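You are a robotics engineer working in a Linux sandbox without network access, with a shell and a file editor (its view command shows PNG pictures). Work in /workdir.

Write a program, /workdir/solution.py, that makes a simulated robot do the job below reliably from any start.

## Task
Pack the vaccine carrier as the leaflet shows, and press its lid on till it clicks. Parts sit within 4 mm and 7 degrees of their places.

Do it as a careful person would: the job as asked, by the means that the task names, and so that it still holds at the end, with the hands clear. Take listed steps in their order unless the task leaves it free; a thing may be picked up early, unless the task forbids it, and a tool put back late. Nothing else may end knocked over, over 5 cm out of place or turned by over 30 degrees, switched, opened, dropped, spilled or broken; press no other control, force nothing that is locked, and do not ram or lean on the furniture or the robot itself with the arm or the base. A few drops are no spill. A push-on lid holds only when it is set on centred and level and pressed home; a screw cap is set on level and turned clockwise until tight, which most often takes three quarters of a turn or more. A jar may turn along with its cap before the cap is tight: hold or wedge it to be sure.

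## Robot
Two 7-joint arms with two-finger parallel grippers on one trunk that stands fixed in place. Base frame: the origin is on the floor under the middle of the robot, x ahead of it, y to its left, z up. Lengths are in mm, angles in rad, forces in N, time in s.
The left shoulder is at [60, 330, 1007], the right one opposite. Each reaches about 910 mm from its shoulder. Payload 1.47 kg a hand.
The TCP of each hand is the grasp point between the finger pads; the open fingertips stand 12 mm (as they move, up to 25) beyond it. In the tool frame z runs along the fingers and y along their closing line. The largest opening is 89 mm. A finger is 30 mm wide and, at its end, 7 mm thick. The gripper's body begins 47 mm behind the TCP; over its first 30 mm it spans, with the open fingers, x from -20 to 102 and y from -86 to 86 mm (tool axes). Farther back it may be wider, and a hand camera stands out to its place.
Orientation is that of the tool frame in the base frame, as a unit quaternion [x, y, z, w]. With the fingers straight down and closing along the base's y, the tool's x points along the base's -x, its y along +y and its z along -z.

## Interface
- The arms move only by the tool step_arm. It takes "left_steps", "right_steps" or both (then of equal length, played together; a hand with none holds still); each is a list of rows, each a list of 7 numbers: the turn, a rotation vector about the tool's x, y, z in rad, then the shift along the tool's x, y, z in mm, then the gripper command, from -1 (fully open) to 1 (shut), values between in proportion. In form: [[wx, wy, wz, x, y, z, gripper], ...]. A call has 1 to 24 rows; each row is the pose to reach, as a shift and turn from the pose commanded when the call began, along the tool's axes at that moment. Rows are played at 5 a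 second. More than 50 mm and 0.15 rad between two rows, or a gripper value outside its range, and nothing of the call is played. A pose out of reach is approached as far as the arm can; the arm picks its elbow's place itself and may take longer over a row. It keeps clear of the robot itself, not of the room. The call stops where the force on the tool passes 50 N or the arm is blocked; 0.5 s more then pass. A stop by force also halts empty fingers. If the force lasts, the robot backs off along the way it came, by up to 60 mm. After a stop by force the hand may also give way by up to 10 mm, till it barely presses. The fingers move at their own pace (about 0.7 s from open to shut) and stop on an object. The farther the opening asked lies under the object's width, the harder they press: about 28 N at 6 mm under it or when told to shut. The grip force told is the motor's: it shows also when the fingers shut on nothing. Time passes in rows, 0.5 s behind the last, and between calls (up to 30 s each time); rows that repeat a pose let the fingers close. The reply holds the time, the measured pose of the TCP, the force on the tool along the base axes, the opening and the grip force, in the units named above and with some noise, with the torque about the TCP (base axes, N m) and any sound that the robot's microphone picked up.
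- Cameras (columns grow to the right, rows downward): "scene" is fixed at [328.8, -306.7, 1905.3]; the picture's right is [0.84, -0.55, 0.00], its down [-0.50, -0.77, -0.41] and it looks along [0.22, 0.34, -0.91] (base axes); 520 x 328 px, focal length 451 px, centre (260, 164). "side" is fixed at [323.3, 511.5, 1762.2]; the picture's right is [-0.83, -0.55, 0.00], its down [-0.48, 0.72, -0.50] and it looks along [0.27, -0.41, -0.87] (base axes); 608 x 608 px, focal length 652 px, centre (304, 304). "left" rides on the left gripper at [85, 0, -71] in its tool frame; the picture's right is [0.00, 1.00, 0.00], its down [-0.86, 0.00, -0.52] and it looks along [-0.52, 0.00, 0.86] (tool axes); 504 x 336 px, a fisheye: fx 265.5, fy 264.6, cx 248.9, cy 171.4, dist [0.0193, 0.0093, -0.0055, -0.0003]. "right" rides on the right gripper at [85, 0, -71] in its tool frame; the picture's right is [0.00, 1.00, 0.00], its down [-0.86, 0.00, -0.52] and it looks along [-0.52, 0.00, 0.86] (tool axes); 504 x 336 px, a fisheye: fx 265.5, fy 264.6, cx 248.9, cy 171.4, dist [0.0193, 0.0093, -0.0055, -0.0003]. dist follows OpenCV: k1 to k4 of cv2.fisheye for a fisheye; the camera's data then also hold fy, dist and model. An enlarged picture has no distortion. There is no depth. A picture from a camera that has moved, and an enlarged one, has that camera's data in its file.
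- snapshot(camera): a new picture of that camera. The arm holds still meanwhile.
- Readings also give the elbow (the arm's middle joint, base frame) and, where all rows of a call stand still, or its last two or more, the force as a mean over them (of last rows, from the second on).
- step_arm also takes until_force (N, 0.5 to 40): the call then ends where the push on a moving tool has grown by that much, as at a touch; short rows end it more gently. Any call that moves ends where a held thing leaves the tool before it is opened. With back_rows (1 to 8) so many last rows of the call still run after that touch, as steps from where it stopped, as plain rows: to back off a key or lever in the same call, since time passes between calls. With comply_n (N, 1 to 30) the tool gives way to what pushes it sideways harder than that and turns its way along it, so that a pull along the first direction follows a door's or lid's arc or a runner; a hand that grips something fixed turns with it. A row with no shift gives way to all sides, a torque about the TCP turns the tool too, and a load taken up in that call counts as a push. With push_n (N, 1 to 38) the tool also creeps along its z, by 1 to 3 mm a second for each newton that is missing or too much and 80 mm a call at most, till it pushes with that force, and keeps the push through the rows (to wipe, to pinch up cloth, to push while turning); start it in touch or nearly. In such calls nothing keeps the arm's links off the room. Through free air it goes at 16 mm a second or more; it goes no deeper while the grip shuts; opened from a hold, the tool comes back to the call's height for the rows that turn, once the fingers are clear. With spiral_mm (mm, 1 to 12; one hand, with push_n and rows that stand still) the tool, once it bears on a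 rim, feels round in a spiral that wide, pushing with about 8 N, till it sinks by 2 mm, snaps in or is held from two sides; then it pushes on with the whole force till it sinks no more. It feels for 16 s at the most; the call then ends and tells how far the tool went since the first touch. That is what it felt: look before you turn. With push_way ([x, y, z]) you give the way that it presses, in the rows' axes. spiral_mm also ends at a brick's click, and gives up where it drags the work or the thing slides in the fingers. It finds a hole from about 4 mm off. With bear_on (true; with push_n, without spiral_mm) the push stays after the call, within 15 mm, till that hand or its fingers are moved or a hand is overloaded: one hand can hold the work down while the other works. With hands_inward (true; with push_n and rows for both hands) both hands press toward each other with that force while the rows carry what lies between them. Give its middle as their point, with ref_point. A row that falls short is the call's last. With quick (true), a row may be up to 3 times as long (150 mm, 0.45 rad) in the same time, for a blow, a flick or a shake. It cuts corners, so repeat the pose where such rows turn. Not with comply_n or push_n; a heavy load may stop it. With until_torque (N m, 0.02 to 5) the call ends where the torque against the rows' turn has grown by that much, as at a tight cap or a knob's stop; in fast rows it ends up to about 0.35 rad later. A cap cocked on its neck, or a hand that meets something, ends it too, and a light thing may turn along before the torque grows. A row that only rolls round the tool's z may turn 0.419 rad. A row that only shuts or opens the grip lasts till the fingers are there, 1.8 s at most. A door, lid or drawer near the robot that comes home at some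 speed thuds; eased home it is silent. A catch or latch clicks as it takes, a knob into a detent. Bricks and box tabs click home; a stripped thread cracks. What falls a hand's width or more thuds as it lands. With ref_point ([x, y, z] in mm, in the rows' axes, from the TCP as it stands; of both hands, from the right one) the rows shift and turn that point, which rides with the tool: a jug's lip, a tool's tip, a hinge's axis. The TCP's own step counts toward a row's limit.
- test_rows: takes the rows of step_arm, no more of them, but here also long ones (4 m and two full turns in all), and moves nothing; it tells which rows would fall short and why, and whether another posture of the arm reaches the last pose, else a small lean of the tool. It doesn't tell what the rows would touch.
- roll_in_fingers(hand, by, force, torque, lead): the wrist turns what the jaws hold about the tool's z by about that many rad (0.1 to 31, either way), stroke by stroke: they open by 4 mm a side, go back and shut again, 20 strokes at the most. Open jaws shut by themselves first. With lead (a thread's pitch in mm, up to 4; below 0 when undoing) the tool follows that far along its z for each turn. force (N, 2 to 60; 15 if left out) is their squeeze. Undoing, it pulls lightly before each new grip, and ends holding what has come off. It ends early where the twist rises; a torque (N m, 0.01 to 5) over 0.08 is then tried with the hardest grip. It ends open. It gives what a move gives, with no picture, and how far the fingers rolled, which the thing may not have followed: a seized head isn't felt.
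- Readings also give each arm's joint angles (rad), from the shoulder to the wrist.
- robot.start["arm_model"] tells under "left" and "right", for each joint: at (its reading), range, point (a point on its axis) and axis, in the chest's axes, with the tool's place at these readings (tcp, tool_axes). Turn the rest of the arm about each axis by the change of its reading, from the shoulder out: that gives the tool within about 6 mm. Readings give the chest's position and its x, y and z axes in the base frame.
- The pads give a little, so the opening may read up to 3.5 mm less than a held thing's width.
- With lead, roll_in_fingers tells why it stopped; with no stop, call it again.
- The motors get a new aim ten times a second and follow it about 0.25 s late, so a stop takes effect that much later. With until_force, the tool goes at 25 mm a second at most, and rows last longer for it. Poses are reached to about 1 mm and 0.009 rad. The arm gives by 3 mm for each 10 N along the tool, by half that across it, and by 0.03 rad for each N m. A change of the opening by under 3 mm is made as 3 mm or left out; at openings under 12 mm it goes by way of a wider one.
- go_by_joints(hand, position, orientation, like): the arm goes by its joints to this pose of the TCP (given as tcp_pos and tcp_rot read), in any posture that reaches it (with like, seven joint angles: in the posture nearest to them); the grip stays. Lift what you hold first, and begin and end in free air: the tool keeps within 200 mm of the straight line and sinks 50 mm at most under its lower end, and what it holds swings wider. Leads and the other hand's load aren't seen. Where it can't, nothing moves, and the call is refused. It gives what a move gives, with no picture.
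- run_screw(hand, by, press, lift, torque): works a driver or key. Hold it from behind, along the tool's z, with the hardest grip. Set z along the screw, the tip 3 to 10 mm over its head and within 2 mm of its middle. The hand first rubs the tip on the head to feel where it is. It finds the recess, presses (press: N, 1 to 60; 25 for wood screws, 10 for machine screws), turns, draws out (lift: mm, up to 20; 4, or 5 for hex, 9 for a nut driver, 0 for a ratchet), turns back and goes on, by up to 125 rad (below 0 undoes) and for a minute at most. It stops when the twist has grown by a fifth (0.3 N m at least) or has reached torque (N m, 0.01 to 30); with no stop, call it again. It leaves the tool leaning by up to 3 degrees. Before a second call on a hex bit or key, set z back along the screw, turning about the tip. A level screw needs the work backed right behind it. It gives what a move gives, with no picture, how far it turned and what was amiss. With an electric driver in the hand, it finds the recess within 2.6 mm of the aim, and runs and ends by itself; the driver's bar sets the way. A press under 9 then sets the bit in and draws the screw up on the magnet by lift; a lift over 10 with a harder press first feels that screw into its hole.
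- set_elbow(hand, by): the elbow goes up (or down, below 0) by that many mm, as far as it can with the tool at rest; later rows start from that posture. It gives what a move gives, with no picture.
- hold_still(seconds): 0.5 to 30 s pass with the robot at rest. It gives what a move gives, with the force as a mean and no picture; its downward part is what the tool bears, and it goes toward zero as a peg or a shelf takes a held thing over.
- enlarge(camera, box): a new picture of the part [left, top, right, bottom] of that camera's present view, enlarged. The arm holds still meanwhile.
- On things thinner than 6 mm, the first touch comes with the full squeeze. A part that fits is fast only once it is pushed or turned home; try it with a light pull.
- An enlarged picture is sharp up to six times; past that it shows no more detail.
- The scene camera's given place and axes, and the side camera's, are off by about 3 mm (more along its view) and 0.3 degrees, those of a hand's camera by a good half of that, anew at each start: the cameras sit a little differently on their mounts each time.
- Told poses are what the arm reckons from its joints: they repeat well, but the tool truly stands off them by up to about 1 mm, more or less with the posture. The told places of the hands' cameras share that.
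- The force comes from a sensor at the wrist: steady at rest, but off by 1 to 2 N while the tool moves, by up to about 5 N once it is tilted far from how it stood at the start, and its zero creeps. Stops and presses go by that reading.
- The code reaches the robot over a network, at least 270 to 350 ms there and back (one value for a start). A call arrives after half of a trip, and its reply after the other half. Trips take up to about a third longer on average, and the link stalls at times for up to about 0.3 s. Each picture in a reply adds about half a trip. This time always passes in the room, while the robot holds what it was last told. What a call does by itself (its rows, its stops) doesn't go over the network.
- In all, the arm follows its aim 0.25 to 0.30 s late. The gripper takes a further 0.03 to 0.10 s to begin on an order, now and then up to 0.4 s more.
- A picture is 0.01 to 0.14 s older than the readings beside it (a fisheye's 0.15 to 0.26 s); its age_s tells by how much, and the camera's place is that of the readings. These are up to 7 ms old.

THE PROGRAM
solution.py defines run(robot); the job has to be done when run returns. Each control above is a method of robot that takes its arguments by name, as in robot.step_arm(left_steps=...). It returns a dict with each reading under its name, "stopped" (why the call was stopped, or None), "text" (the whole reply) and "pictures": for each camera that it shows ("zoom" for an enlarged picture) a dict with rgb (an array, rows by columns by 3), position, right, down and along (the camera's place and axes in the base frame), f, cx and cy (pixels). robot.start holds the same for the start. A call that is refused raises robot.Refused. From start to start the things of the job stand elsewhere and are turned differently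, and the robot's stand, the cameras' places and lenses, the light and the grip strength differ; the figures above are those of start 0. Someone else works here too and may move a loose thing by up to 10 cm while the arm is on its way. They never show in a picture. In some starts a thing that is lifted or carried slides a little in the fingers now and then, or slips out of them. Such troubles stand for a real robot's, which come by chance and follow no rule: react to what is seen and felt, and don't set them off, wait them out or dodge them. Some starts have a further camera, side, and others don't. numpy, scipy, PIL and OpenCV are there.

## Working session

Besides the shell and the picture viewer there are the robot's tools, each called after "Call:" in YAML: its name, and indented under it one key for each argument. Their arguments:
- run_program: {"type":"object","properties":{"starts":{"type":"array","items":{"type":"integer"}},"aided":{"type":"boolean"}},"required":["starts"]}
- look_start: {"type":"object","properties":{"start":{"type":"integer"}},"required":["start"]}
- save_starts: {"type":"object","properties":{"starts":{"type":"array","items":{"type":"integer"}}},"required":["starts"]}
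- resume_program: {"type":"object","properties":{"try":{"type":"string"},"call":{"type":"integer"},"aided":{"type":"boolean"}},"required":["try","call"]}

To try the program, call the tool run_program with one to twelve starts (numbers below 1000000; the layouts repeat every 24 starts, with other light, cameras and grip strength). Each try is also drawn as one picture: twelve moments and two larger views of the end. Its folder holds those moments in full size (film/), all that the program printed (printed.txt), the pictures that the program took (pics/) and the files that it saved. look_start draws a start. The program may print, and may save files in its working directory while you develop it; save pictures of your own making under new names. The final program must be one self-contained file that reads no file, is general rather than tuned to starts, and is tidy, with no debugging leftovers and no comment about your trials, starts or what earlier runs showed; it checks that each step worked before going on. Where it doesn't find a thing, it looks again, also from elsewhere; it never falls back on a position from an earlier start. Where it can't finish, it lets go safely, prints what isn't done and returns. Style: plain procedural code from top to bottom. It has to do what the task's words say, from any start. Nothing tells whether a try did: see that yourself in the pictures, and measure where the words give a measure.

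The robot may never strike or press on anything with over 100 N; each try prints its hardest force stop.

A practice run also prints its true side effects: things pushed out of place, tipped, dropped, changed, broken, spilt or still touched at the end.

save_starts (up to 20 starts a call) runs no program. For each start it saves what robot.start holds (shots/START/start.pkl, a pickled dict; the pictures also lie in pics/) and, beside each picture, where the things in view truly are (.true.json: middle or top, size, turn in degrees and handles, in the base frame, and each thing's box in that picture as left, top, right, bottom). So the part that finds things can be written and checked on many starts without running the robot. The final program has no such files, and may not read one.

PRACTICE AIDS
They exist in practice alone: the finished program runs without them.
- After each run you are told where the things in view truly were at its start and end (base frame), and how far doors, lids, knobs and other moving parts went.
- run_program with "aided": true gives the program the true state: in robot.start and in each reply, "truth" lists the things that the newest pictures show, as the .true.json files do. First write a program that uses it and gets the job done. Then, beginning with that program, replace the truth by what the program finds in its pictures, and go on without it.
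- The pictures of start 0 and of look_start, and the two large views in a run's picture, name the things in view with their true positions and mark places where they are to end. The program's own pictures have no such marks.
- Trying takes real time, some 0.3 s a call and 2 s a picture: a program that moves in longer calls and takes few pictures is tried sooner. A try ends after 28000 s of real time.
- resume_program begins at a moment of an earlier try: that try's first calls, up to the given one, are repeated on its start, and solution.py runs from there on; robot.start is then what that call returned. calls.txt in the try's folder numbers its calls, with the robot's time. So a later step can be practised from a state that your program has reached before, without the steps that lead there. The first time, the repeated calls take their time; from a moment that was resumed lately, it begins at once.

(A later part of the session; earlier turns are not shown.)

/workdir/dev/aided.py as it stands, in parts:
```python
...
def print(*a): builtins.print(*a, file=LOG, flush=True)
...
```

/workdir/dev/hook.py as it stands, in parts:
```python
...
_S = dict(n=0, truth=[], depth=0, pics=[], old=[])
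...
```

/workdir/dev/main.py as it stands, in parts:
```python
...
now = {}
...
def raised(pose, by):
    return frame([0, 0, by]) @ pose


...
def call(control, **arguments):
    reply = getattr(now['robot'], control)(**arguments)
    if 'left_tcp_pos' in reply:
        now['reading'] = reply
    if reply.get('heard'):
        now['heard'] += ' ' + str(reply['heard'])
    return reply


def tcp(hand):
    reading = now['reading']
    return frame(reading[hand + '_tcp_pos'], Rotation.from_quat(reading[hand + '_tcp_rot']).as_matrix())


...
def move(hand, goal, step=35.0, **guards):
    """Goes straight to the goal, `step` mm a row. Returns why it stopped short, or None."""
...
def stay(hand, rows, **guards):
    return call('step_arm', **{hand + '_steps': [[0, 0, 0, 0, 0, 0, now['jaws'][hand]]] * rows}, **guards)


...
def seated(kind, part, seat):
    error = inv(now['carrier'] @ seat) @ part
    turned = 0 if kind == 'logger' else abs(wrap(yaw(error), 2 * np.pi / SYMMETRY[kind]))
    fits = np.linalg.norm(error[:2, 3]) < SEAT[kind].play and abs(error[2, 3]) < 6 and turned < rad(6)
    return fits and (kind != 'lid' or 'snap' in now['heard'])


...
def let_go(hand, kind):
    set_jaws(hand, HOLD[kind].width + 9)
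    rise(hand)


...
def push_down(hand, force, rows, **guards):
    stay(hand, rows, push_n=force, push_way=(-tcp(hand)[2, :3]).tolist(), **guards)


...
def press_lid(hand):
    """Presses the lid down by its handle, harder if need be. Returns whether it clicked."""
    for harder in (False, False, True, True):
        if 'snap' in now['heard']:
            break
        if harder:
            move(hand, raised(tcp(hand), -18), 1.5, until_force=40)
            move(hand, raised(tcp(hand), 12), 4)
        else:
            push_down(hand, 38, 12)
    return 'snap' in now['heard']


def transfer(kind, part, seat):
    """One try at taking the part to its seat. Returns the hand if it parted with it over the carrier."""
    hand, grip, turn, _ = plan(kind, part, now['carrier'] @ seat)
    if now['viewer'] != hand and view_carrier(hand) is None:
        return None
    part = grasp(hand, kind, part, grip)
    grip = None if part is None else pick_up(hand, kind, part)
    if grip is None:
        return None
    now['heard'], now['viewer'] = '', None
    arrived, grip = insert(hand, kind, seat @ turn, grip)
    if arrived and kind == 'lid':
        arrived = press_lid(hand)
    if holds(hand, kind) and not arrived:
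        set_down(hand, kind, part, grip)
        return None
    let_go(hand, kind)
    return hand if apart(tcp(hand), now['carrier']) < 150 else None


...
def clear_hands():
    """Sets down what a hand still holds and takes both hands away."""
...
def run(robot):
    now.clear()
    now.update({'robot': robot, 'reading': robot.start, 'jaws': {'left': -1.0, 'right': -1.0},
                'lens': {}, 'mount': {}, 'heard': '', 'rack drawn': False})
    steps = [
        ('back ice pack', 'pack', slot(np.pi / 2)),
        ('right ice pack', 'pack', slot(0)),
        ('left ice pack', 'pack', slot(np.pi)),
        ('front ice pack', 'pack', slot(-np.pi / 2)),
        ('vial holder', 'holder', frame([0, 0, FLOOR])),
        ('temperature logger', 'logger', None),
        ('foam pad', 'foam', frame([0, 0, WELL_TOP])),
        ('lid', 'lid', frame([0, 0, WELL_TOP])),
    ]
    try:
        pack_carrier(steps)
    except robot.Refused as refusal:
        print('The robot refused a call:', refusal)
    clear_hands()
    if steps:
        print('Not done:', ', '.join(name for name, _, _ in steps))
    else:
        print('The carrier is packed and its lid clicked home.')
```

Call:
resume_program:
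  try: "014_start35"
  call: 232
  aided: true

```text
start 35: the program ran to its end; ended at 555 s after 86 calls; force stops 0; side effects: none; picture: runs/016_start35/film.png
truly, at the start (base frame, mm): vaccine carrier middle [657.0, -33.0, 794.0], turned -102.0 degrees; ice pack middle [603.0, -236.0, 797.0], turned -103.0 degrees; ice pack middle [658.0, -249.0, 797.0], turned -103.0 degrees; ice pack middle [712.0, -261.0, 797.0], turned -103.0 degrees; ice pack middle [767.0, -274.0, 797.0], turned -103.0 degrees; vial holder middle [587.0, 334.0, 774.0], turned -86.0 degrees; temperature logger middle [610.0, 254.0, 771.0], turned 48.0 degrees; foam pad middle [597.0, 176.0, 756.0], turned -86.0 degrees; carrier lid middle [757.0, 264.0, 776.0], turned -86.0 degrees; green t-shirt middle [647.0, -513.0, 792.0], its own corners (two of the hem, then the upper outer ends) [[757.0, -488.0, 795.0], [754.0, -564.0, 789.0], [675.0, -580.0, 791.0], [678.0, -451.0, 792.0]], the middle of its top edge [759.0, -511.0, 791.0], 28% lying open; white kit tray middle [697.0, 260.0, 744.0], turned -86.0 degrees; folded green t-shirt middle [666.0, -510.0, 771.0], turned -89.0 degrees; folded green t-shirt middle [665.0, -519.0, 750.0], turned -91.0 degrees
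truly, at the end (base frame, mm): vaccine carrier middle [591.0, -33.0, 794.0], turned -90.0 degrees; ice pack middle [649.0, -33.0, 812.0], turned -90.0 degrees; ice pack middle [590.0, -91.0, 812.0], turned -180.0 degrees; ice pack middle [590.0, 27.0, 812.0], turned -180.0 degrees; ice pack middle [531.0, -32.0, 812.0], turned -91.0 degrees; foam pad middle [592.0, -34.0, 852.0], turned -90.0 degrees; carrier lid middle [591.0, -33.0, 872.0], turned -90.0 degrees; green t-shirt middle [647.0, -513.0, 792.0], its own corners (two of the hem, then the upper outer ends) [[757.0, -488.0, 795.0], [754.0, -564.0, 789.0], [675.0, -580.0, 791.0], [678.0, -451.0, 792.0]], the middle of its top edge [759.0, -511.0, 791.0], 28% lying open; folded green t-shirt middle [666.0, -510.0, 771.0], turned -89.0 degrees; folded green t-shirt middle [665.0, -519.0, 750.0], turned -91.0 degrees; ice pack rack middle [685.0, -255.0, 755.0], turned -103.0 degrees; white kit tray middle [697.0, 260.0, 744.0], turned -86.0 degrees
The carrier is packed and its lid clicked home.
```

```bash
cd /workdir && grep -vE "match|in_hand|search" runs/016_start35/log.txt | cut -c1-190
```

```text
[10 t=407] > fit_part lid
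[13 t=414]   plan lid left lean 0 slack 17.9 head [-86.0, -90.0]
[15 t=417]   > grasp left lid
[23 t=436]   < grasp [757.3, 264.3, 744.1] yaw 93.7 tilt 0.0
[27 t=441]   > insert left lid
[35 t=454]     STOP stopped in row 7 (left hand): the force on the tool changed by as much as was asked; the c [([590.8, -32.1, 908.7], [-0.1, 0.0, -0.6])]
[35 t=454]   < insert True rel [0.0, -0.4, 2.3] yaw -0.2 tilt 0.0
[35 t=454]   > press_lid left
[36 t=457]     PRESS [590.0, -31.7, 908.9] [0.3, -0.2, -0.2] None
[37 t=460]     PRESS [590.2, -31.8, 908.9] [0.4, -0.4, -0.7] None
[38 t=461]     STOP stopped in row 2 (left hand): the force on the tool changed by as much as was asked; the c [([590.2, -31.8, 909.0], [0.2, -0.5, -1.7])]
[38 t=461]     PRESS [590.2, -31.8, 909.0] [0.2, -0.5, -1.7] stopped in row 2 (left hand): the force on the tool changed by as much as was asked; the commanded pose now lies on the row's lin
[40 t=466]     STOP stopped in row 11 (left hand): the force on the tool changed by as much as was asked; the  [([590.5, -31.9, 908.7], [0.2, -0.5, -2.2])]
[40 t=466]     PRESS [590.5, -31.9, 908.7] [0.2, -0.5, -2.2] stopped in row 11 (left hand): the force on the tool changed by as much as was asked; the commanded pose now lies on the row's li
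[41 t=468]   < press_lid 
[41 t=468]   > set_down left lid
[45 t=482]     STOP stopped in row 15 (left hand): the force on the tool changed by as much as was asked; the  [([757.0, 264.1, 811.4], [0.5, -0.2, -1.9])]
[48 t=487]   < set_down 
[50 t=491]   plan lid left lean 0 slack 17.3 head [-86.0, -90.0]
[52 t=495]   > grasp left lid
[60 t=512]   < grasp [757.6, 264.5, 744.2] yaw 94.0 tilt 0.0
[64 t=517]   > insert left lid
[72 t=530]     STOP stopped in row 7 (left hand): the force on the tool changed by as much as was asked; the c [([589.9, -32.2, 909.8], [0.1, -0.4, -0.3])]
[72 t=530]   < insert True rel [0.1, -0.5, 2.9] yaw 0.1 tilt 0.1
[72 t=530]   > press_lid left
[73 t=533]     PRESS [589.6, -32.5, 909.8] [2.4, 0.4, -0.1] None
[74 t=537]     PRESS [589.6, -32.5, 909.8] [2.5, 0.6, 0.0] None
[75 t=540]     HEARD snap
[75 t=540]     PRESS [589.8, -32.3, 908.4] [-1.7, 5.9, 23.7] None
[76 t=542]   < press_lid  snap
[79 t=547]   > inspect left lid
[81 t=551]   < inspect True rel [0.2, -0.4, 1.0] yaw 0.0 tilt 0.0
[81 t=551] < fit_part ok
[82 t=555] END mounts {'left': [-1.1, 1.0, -2.0], 'right': [0.9, -1.3, 0.6]}
```

```bash
cd /workdir/dev && sed -i 's/move(hand, raised(tcp(hand), -18), 1.5, until_force=40)/move(hand, raised(tcp(hand), -35), 1.5, until_force=40)/' main.py && cat > inject2.py <<'EOF'

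def run(robot):
    _S['f'] = open('log.txt', 'w')
    now.update({'robot': robot, 'reading': robot.start, 'jaws': {'left': 1.0, 'right': -1.0}, 'heard': ''})
    def tell(w): r = now['reading']; print(w, r['left_tcp_pos'], r['left_contact_force'], r['left_width'], r.get('heard'), r['text'][:330].replace('\n', ' '))
    push_down('left', 38, 12); tell('push')
    stay('left', 3); tell('stay')
    move('left', raised(tcp('left'), -35), 1.5, until_force=40); tell('hard')
    stay('left', 3); tell('stay')
    move('left', raised(tcp('left'), 12), 4); tell('back')
EOF
cat main.py hook.py inject2.py > ../solution.py; grep "< insert" ../runs/014_start35/log.txt | tail -1
```

```text
[254 t=431]   < insert True rel [0.2, 0.5, 2.7] yaw 0.1 tilt 0.1
```

Call:
resume_program:
  try: "014_start35"
  call: 254

```text
start 35: the program ran to its end; ended at 442 s after 5 calls; force stops 1, the hardest at 51 N; side effects: vc lid is still touched; picture: runs/017_start35/film.png
truly, at the start (base frame, mm): vaccine carrier middle [657.0, -33.0, 794.0], turned -102.0 degrees; ice pack middle [603.0, -236.0, 797.0], turned -103.0 degrees; ice pack middle [658.0, -249.0, 797.0], turned -103.0 degrees; ice pack middle [712.0, -261.0, 797.0], turned -103.0 degrees; ice pack middle [767.0, -274.0, 797.0], turned -103.0 degrees; vial holder middle [587.0, 334.0, 774.0], turned -86.0 degrees; temperature logger middle [610.0, 254.0, 771.0], turned 48.0 degrees; foam pad middle [597.0, 176.0, 756.0], turned -86.0 degrees; carrier lid middle [757.0, 264.0, 776.0], turned -86.0 degrees; green t-shirt middle [647.0, -513.0, 792.0], its own corners (two of the hem, then the upper outer ends) [[757.0, -488.0, 795.0], [754.0, -564.0, 789.0], [675.0, -580.0, 791.0], [678.0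, -451.0, 792.0]], the middle of its top edge [759.0, -511.0, 791.0], 28% lying open; white kit tray middle [697.0, 260.0, 744.0], turned -86.0 degrees; folded green t-shirt middle [666.0, -510.0, 771.0], turned -89.0 degrees; folded green t-shirt middle [665.0, -519.0, 750.0], turned -91.0 degrees
truly, at the end (base frame, mm): vaccine carrier middle [594.0, -34.0, 794.0], turned -90.0 degrees; ice pack middle [653.0, -34.0, 812.0], turned -90.0 degrees; ice pack middle [594.0, -93.0, 812.0], turned -180.0 degrees; ice pack middle [594.0, 26.0, 812.0], turned -180.0 degrees; ice pack middle [534.0, -33.0, 812.0], turned -91.0 degrees; foam pad middle [596.0, -35.0, 852.0], turned -90.0 degrees; carrier lid middle [596.0, -36.0, 886.0], turned -90.0 degrees; green t-shirt middle [647.0, -513.0, 792.0], its own corners (two of the hem, then the upper outer ends) [[757.0, -488.0, 795.0], [754.0, -564.0, 789.0], [675.0, -580.0, 791.0], [678.0, -451.0, 792.0]], the middle of its top edge [759.0, -511.0, 791.0], 28% lying open; ice pack rack middle [685.0, -255.0, 755.0], turned -103.0 degrees; folded green t-shirt middle [666.0, -510.0, 771.0], turned -89.0 degrees; folded green t-shirt middle [665.0, -519.0, 750.0], turned -91.0 degrees; white kit tray middle [697.0, 260.0, 744.0], turned -86.0 degrees; carrier leaflet middle [954.0, -121.0, 873.0], turned -92.0 degrees
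push [592.1, -33.4, 907.1] [-12.1, 8.6, 35.7] 22.1 snap t: 434.7 left_tcp_pos: [592.1, -33.4, 907.1] left_tcp_rot: [-0.707, 0.707, -0.004, 0.002] left_contact_force: [-12.1, 8.6, 35.7] left_mean force: [-9.94, 6.63, 27.75] left_moment: [0.34, 0.67, -0.03] left_width: 22.1 left_grip_force: 25.7 left_joint angles: [0.745, 0.668, -0.215, 1.288, 0.14, 1.194, -1.045] left_elbow: [230.1, 1
stay [592.2, -33.5, 907.1] [-12.0, 8.4, 36.0] 22.1 None t: 436.1 left_tcp_pos: [592.2, -33.5, 907.1] left_tcp_rot: [0.708, -0.706, 0.004, -0.002] left_contact_force: [-12.0, 8.4, 36.0] left_mean force: [-12.1, 8.31, 35.77] left_moment: [0.35, 0.64, -0.02] left_width: 22.1 left_grip_force: 26.0 left_joint angles: [0.745, 0.668, -0.215, 1.288, 0.14, 1.194, -1.045] left_elbow: [231.0, 1
hard [593.7, -34.2, 907.1] [-2.5, 0.5, 0.1] 22.1 None t: 438.4 left_tcp_pos: [593.7, -34.2, 907.1] left_tcp_rot: [0.707, -0.707, 0.001, 0.0] left_contact_force: [-2.5, 0.5, 0.1] left_moment: [0.4, 0.36, 0.06] left_width: 22.1 left_grip_force: 26.5 left_joint angles: [0.737, 0.675, -0.204, 1.272, 0.136, 1.204, -1.042] left_elbow: [232.9, 187.8, 1204.1] right_tcp_pos: [519.3, -449.3,
stay [593.8, -34.3, 907.1] [-3.9, 1.2, 1.2] 22.1 None t: 439.9 left_tcp_pos: [593.8, -34.3, 907.1] left_tcp_rot: [0.707, -0.707, 0.001, -0.001] left_contact_force: [-3.9, 1.2, 1.2] left_mean force: [-3.21, 1.17, 0.62] left_moment: [0.25, 0.31, -0.03] left_width: 22.1 left_grip_force: 25.9 left_joint angles: [0.737, 0.675, -0.204, 1.272, 0.136, 1.204, -1.042] left_elbow: [232.9, 187
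back [595.0, -34.1, 918.3] [-0.1, -0.3, -4.8] 22.1 pop t: 441.5 left_tcp_pos: [595.0, -34.1, 918.3] left_tcp_rot: [0.708, -0.706, 0.004, -0.003] left_contact_force: [-0.1, -0.3, -4.8] left_moment: [0.1, 0.0, -0.02] left_width: 22.1 left_grip_force: 25.3 left_joint angles: [0.735, 0.665, -0.206, 1.257, 0.131, 1.223, -1.04] left_elbow: [230.9, 189.0, 1206.1] right_tcp_pos: [519.6, -44
```

```bash
cd /workdir/dev && python - <<'EOF'
s=open('main.py').read()
def rep(a,b,n=1):
    global s
    assert s.count(a)==n,(a,s.count(a))
    s=s.replace(a,b)
rep("            move(hand, raised(tcp(hand), 12), 4)\n","")
rep('''    if reply.get('heard'):
        now['heard'] += ' ' + str(reply['heard'])
''','''    heard = str(reply.get('heard'))
    if 'snap' in heard or 'pop' in heard:
        now['clicked'] = heard.rfind('snap') > heard.rfind('pop')
''')
s=s.replace("'snap' in now['heard']","now['clicked']")
rep("    now['heard'], now['viewer'] = '', None\n","    now['clicked'], now['viewer'] = False, None\n")
rep("'heard': '', 'rack drawn'","'clicked': False, 'rack drawn'")
assert "now['heard']" not in s
open('main.py','w').write(s)
h=open('hook.py').read().replace("now['heard']","now['clicked']"); open('hook.py','w').write(h)
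EOF
grep -h HEARD ../runs/01[1-4]_*/log.txt | awk '{print $NF}' | sort | uniq -c
cat > inject2.py <<'EOF'

_pd = push_down
def push_down(hand, force, rows, **g): _pd(hand, 3, rows, **g)
def run(robot):
    _S['f'] = open('log.txt', 'w')
    now.update({'robot': robot, 'reading': robot.start, 'jaws': {'left': 1.0, 'right': -1.0}, 'clicked': False})
    print('clicked', press_lid('left'), now['reading']['left_contact_force'])
    let_go('left', 'lid'); print(now['clicked'], tcp('left')[:3, 3])
    clear_hands()
EOF
cat main.py hook.py inject2.py > ../solution.py; sed -n '/^def fit_part/,/^# ---/p' main.py
```

```text
     34 snap
      1 thud
def fit_part(kind, seat):
    """Puts one part in its seat (a pose in the carrier's frame). Returns how it sits there, or None."""
    part = None
    for _ in range(TRIES):
        if part is None and kind == 'pack':
            part = next_pack() if bring_carrier() else None
        elif part is None:
            part = next(iter(locate(kind, now['carrier'][1, 3] + 300)), None)
        if part is None:
            return None
        hand, part = transfer(kind, upright(part), seat), None
        if hand:
            part = inspect(hand, kind, seat)
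            if part is not None and seated(kind, part, seat):
                return inv(now['carrier']) @ part
            if now['clicked']:
                break
    return None


# ------------------------------------------------------------------ the job
```

Call:
resume_program:
  try: "014_start35"
  call: 254

```text
start 35: the program ran to its end; ended at 451 s after 7 calls; force stops 0; side effects: none; picture: runs/018_start35/film.png
truly, at the start (base frame, mm): vaccine carrier middle [657.0, -33.0, 794.0], turned -102.0 degrees; ice pack middle [603.0, -236.0, 797.0], turned -103.0 degrees; ice pack middle [658.0, -249.0, 797.0], turned -103.0 degrees; ice pack middle [712.0, -261.0, 797.0], turned -103.0 degrees; ice pack middle [767.0, -274.0, 797.0], turned -103.0 degrees; vial holder middle [587.0, 334.0, 774.0], turned -86.0 degrees; temperature logger middle [610.0, 254.0, 771.0], turned 48.0 degrees; foam pad middle [597.0, 176.0, 756.0], turned -86.0 degrees; carrier lid middle [757.0, 264.0, 776.0], turned -86.0 degrees; green t-shirt middle [647.0, -513.0, 792.0], its own corners (two of the hem, then the upper outer ends) [[757.0, -488.0, 795.0], [754.0, -564.0, 789.0], [675.0, -580.0, 791.0], [678.0, -451.0, 792.0]], the middle of its top edge [759.0, -511.0, 791.0], 28% lying open; white kit tray middle [697.0, 260.0, 744.0], turned -86.0 degrees; folded green t-shirt middle [666.0, -510.0, 771.0], turned -89.0 degrees; folded green t-shirt middle [665.0, -519.0, 750.0], turned -91.0 degrees
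truly, at the end (base frame, mm): vaccine carrier middle [592.0, -34.0, 794.0], turned -90.0 degrees; carrier lid middle [592.0, -34.0, 872.0], turned -90.0 degrees; green t-shirt middle [647.0, -513.0, 792.0], its own corners (two of the hem, then the upper outer ends) [[757.0, -488.0, 795.0], [754.0, -564.0, 789.0], [675.0, -580.0, 791.0], [678.0, -451.0, 792.0]], the middle of its top edge [759.0, -511.0, 791.0], 28% lying open; folded green t-shirt middle [666.0, -510.0, 771.0], turned -89.0 degrees; folded green t-shirt middle [665.0, -519.0, 750.0], turned -91.0 degrees; ice pack rack middle [685.0, -255.0, 755.0], turned -103.0 degrees; white kit tray middle [697.0, 260.0, 744.0], turned -86.0 degrees
clicked True [1.0, -0.5, 0.2]
True [590.7 -32.9 974.4]
```

```bash
cd /workdir/dev && cp main.py main_v5.py
cat > inject3.py <<'EOF'

def run(robot):
    _S['f'] = open('log.txt', 'w')
    now.update({'robot': robot, 'reading': robot.start, 'jaws': {'left': 1.0, 'right': -1.0}, 'clicked': False})
    print(tcp('left')[:3, 3]); clear_hands(); print(tcp('left')[:3, 3])
EOF
cat main.py hook.py inject3.py > ../solution.py; grep -n "insert left lid" ../runs/014_start35/log.txt
python - <<'EOF'
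import ast,re
s=open('main.py').read(); t=ast.parse(s)
names=[n.name for n in t.body if isinstance(n,ast.FunctionDef)]+[x.id for n in t.body if isinstance(n,ast.Assign) for tt in n.targets for x in ast.walk(tt) if isinstance(x,ast.Name)]
print('unused:',[n for n in names if len(re.findall(r'\b'+n+r'\b',s))<2])
print(len(s.splitlines()),max(map(len,s.splitlines())))
EOF
```

```text
203:[246 t=418]   > insert left lid
unused: ['run']
880 118
```

Call:
resume_program:
  try: "014_start35"
  call: 246

```text
start 35: the program ran to its end; ended at 436 s after 6 calls; force stops 0; side effects: none; picture: runs/019_start35/film.png
truly, at the start (base frame, mm): vaccine carrier middle [657.0, -33.0, 794.0], turned -102.0 degrees; ice pack middle [603.0, -236.0, 797.0], turned -103.0 degrees; ice pack middle [658.0, -249.0, 797.0], turned -103.0 degrees; ice pack middle [712.0, -261.0, 797.0], turned -103.0 degrees; ice pack middle [767.0, -274.0, 797.0], turned -103.0 degrees; vial holder middle [587.0, 334.0, 774.0], turned -86.0 degrees; temperature logger middle [610.0, 254.0, 771.0], turned 48.0 degrees; foam pad middle [597.0, 176.0, 756.0], turned -86.0 degrees; carrier lid middle [757.0, 264.0, 776.0], turned -86.0 degrees; green t-shirt middle [647.0, -513.0, 792.0], its own corners (two of the hem, then the upper outer ends) [[757.0, -488.0, 795.0], [754.0, -564.0, 789.0], [675.0, -580.0, 791.0], [678.0, -451.0, 792.0]], the middle of its top edge [759.0, -511.0, 791.0], 28% lying open; white kit tray middle [697.0, 260.0, 744.0], turned -86.0 degrees; folded green t-shirt middle [666.0, -510.0, 771.0], turned -89.0 degrees; folded green t-shirt middle [665.0, -519.0, 750.0], turned -91.0 degrees
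truly, at the end (base frame, mm): vaccine carrier middle [591.0, -33.0, 794.0], turned -90.0 degrees; ice pack middle [650.0, -32.0, 812.0], turned -90.0 degrees; ice pack middle [590.0, -91.0, 812.0], turned -180.0 degrees; ice pack middle [590.0, 28.0, 812.0], turned -180.0 degrees; ice pack middle [531.0, -31.0, 812.0], turned -91.0 degrees; foam pad middle [592.0, -34.0, 852.0], turned -90.0 degrees; carrier lid middle [749.0, 265.0, 776.0], turned -87.0 degrees; green t-shirt middle [647.0, -513.0, 792.0], its own corners (two of the hem, then the upper outer ends) [[757.0, -488.0, 795.0], [754.0, -564.0, 789.0], [675.0, -580.0, 791.0], [678.0, -451.0, 792.0]], the middle of its top edge [759.0, -511.0, 791.0], 28% lying open; folded green t-shirt middle [666.0, -510.0, 771.0], turned -89.0 degrees; folded green t-shirt middle [665.0, -519.0, 750.0], turned -91.0 degrees; ice pack rack middle [685.0, -255.0, 755.0], turned -103.0 degrees; white kit tray middle [697.0, 260.0, 744.0], turned -86.0 degrees
[747.3 265.2 955.7]
[ 519.5  449.7 1019.8]
```

```bash
cd /workdir && cp dev/main.py solution.py && python -c "import solution" && grep -cE "truth|pickle|open\(" solution.py; md5sum solution.py
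```

```text
0
e703b3fe36bf8efcf3fac8145af20770  solution.py
```

Call:
run_program:
  starts: [59,76,77]

```text
start 59: the program ran to its end; ended at 477 s after 261 calls; force stops 0; side effects: none; picture: runs/020_start59/film.png
truly, at the start (base frame, mm): vaccine carrier middle [657.0, -33.0, 794.0], turned -102.0 degrees; ice pack middle [603.0, -236.0, 797.0], turned -103.0 degrees; ice pack middle [658.0, -249.0, 797.0], turned -103.0 degrees; ice pack middle [712.0, -261.0, 797.0], turned -103.0 degrees; ice pack middle [767.0, -274.0, 797.0], turned -103.0 degrees; vial holder middle [587.0, 334.0, 774.0], turned -86.0 degrees; temperature logger middle [610.0, 254.0, 771.0], turned 48.0 degrees; foam pad middle [597.0, 176.0, 756.0], turned -86.0 degrees; carrier lid middle [757.0, 264.0, 776.0], turned -86.0 degrees; green t-shirt middle [647.0, -513.0, 792.0], its own corners (two of the hem, then the upper outer ends) [[757.0, -488.0, 795.0], [754.0, -564.0, 789.0], [675.0, -580.0, 791.0], [678.0, -451.0, 792.0]], the middle of its top edge [759.0, -511.0, 791.0], 28% lying open; folded green t-shirt middle [666.0, -510.0, 771.0], turned -89.0 degrees; folded green t-shirt middle [665.0, -519.0, 750.0], turned -91.0 degrees
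truly, at the end (base frame, mm): vaccine carrier middle [593.0, -34.0, 794.0], turned -90.0 degrees; ice pack middle [652.0, -35.0, 812.0], turned -92.0 degrees; ice pack middle [592.0, -93.0, 812.0], turned 180.0 degrees; ice pack middle [595.0, 24.0, 812.0], turned 180.0 degrees; ice pack middle [535.0, -34.0, 812.0], turned -90.0 degrees; vial holder middle [594.0, -35.0, 790.0], turned -90.0 degrees; temperature logger middle [594.0, -34.0, 809.0], turned 34.0 degrees; foam pad middle [594.0, -34.0, 852.0], turned -90.0 degrees; carrier lid middle [593.0, -34.0, 872.0], turned -91.0 degrees; green t-shirt middle [647.0, -513.0, 792.0], its own corners (two of the hem, then the upper outer ends) [[757.0, -488.0, 795.0], [754.0, -564.0, 789.0], [675.0, -580.0, 791.0], [678.0, -451.0, 792.0]], the middle of its top edge [759.0, -511.0, 791.0], 28% lying open; folded green t-shirt middle [666.0, -510.0, 771.0], turned -89.0 degrees; folded green t-shirt middle [665.0, -519.0, 750.0], turned -91.0 degrees; ice pack rack middle [685.0, -255.0, 755.0], turned -103.0 degrees; white kit tray middle [697.0, 260.0, 744.0], turned -86.0 degrees
The carrier is packed and its lid clicked home.

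start 76: the program ran to its end; ended at 522 s after 279 calls; force stops 0; side effects: none; picture: runs/020_start76/film.png
truly, at the start (base frame, mm): vaccine carrier middle [724.0, 88.0, 794.0], turned -94.0 degrees; ice pack middle [611.0, -132.0, 797.0], turned -88.0 degrees; ice pack middle [667.0, -131.0, 797.0], turned -88.0 degrees; ice pack middle [723.0, -129.0, 797.0], turned -88.0 degrees; ice pack middle [779.0, -128.0, 797.0], turned -88.0 degrees; vial holder middle [595.0, 426.0, 774.0], turned -87.0 degrees; temperature logger middle [599.0, 350.0, 771.0], turned -87.0 degrees; foam pad middle [603.0, 268.0, 756.0], turned -87.0 degrees; carrier lid middle [764.0, 355.0, 776.0], turned -87.0 degrees
truly, at the end (base frame, mm): vaccine carrier middle [594.0, 87.0, 794.0], turned -90.0 degrees; ice pack middle [654.0, 87.0, 812.0], turned -90.0 degrees; ice pack middle [593.0, 28.0, 812.0], turned -179.0 degrees; ice pack middle [593.0, 147.0, 812.0], turned 180.0 degrees; ice pack middle [535.0, 87.0, 812.0], turned -90.0 degrees; vial holder middle [594.0, 87.0, 790.0], turned -90.0 degrees; temperature logger middle [595.0, 87.0, 809.0], turned -113.0 degrees; foam pad middle [595.0, 88.0, 852.0], turned -89.0 degrees; carrier lid middle [594.0, 87.0, 872.0], turned -89.0 degrees; green t-shirt middle [647.0, -413.0, 792.0], its own corners (two of the hem, then the upper outer ends) [[757.0, -388.0, 795.0], [754.0, -464.0, 789.0], [675.0, -480.0, 791.0], [678.0, -351.0, 792.0]], the middle of its top edge [759.0, -411.0, 791.0], 28% lying open; folded green t-shirt middle [666.0, -410.0, 771.0], turned -89.0 degrees; folded green t-shirt middle [665.0, -419.0, 750.0], turned -91.0 degrees; white kit tray middle [704.0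, 351.0, 744.0], turned -87.0 degrees; ice pack rack middle [674.0, -131.0, 755.0], turned -89.0 degrees
The carrier is packed and its lid clicked home.

start 77: the program ran to its end; ended at 500 s after 275 calls; force stops 0; side effects: none; picture: runs/020_start77/film.png
truly, at the start (base frame, mm): vaccine carrier middle [661.0, 28.0, 794.0], turned -96.0 degrees; ice pack middle [595.0, -224.0, 797.0], turned -72.0 degrees; ice pack middle [649.0, -207.0, 797.0], turned -72.0 degrees; ice pack middle [702.0, -190.0, 797.0], turned -72.0 degrees; ice pack middle [755.0, -172.0, 797.0], turned -72.0 degrees; vial holder middle [572.0, 374.0, 774.0], turned -80.0 degrees; temperature logger middle [618.0, 307.0, 771.0], turned 102.0 degrees; foam pad middle [599.0, 219.0, 756.0], turned -80.0 degrees; carrier lid middle [748.0, 324.0, 776.0], turned -80.0 degrees
truly, at the end (base frame, mm): vaccine carrier middle [593.0, 26.0, 794.0], turned -90.0 degrees; ice pack middle [652.0, 26.0, 812.0], turned 90.0 degrees; ice pack middle [592.0, -34.0, 812.0], turned 0.0 degrees; ice pack middle [592.0, 86.0, 812.0], turned 0.0 degrees; ice pack middle [533.0, 25.0, 812.0], turned 90.0 degrees; vial holder middle [592.0, 27.0, 790.0], turned -90.0 degrees; temperature logger middle [592.0, 26.0, 809.0], turned 68.0 degrees; foam pad middle [594.0, 27.0, 852.0], turned -90.0 degrees; carrier lid middle [593.0, 26.0, 872.0], turned -91.0 degrees; green t-shirt middle [647.0, -463.0, 792.0], its own corners (two of the hem, then the upper outer ends) [[758.0, -438.0, 795.0], [754.0, -514.0, 789.0], [675.0, -530.0, 791.0], [678.0, -401.0, 792.0]], the middle of its top edge [759.0, -461.0, 791.0], 28% lying open; folded green t-shirt middle [666.0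, -460.0, 771.0], turned -89.0 degrees; folded green t-shirt middle [665.0, -468.0, 750.0], turned -91.0 degrees; white kit tray middle [689.0, 314.0, 744.0], turned -80.0 degrees; ice pack rack middle [665.0, -202.0, 755.0], turned -72.0 degrees
The carrier is packed and its lid clicked home.
```

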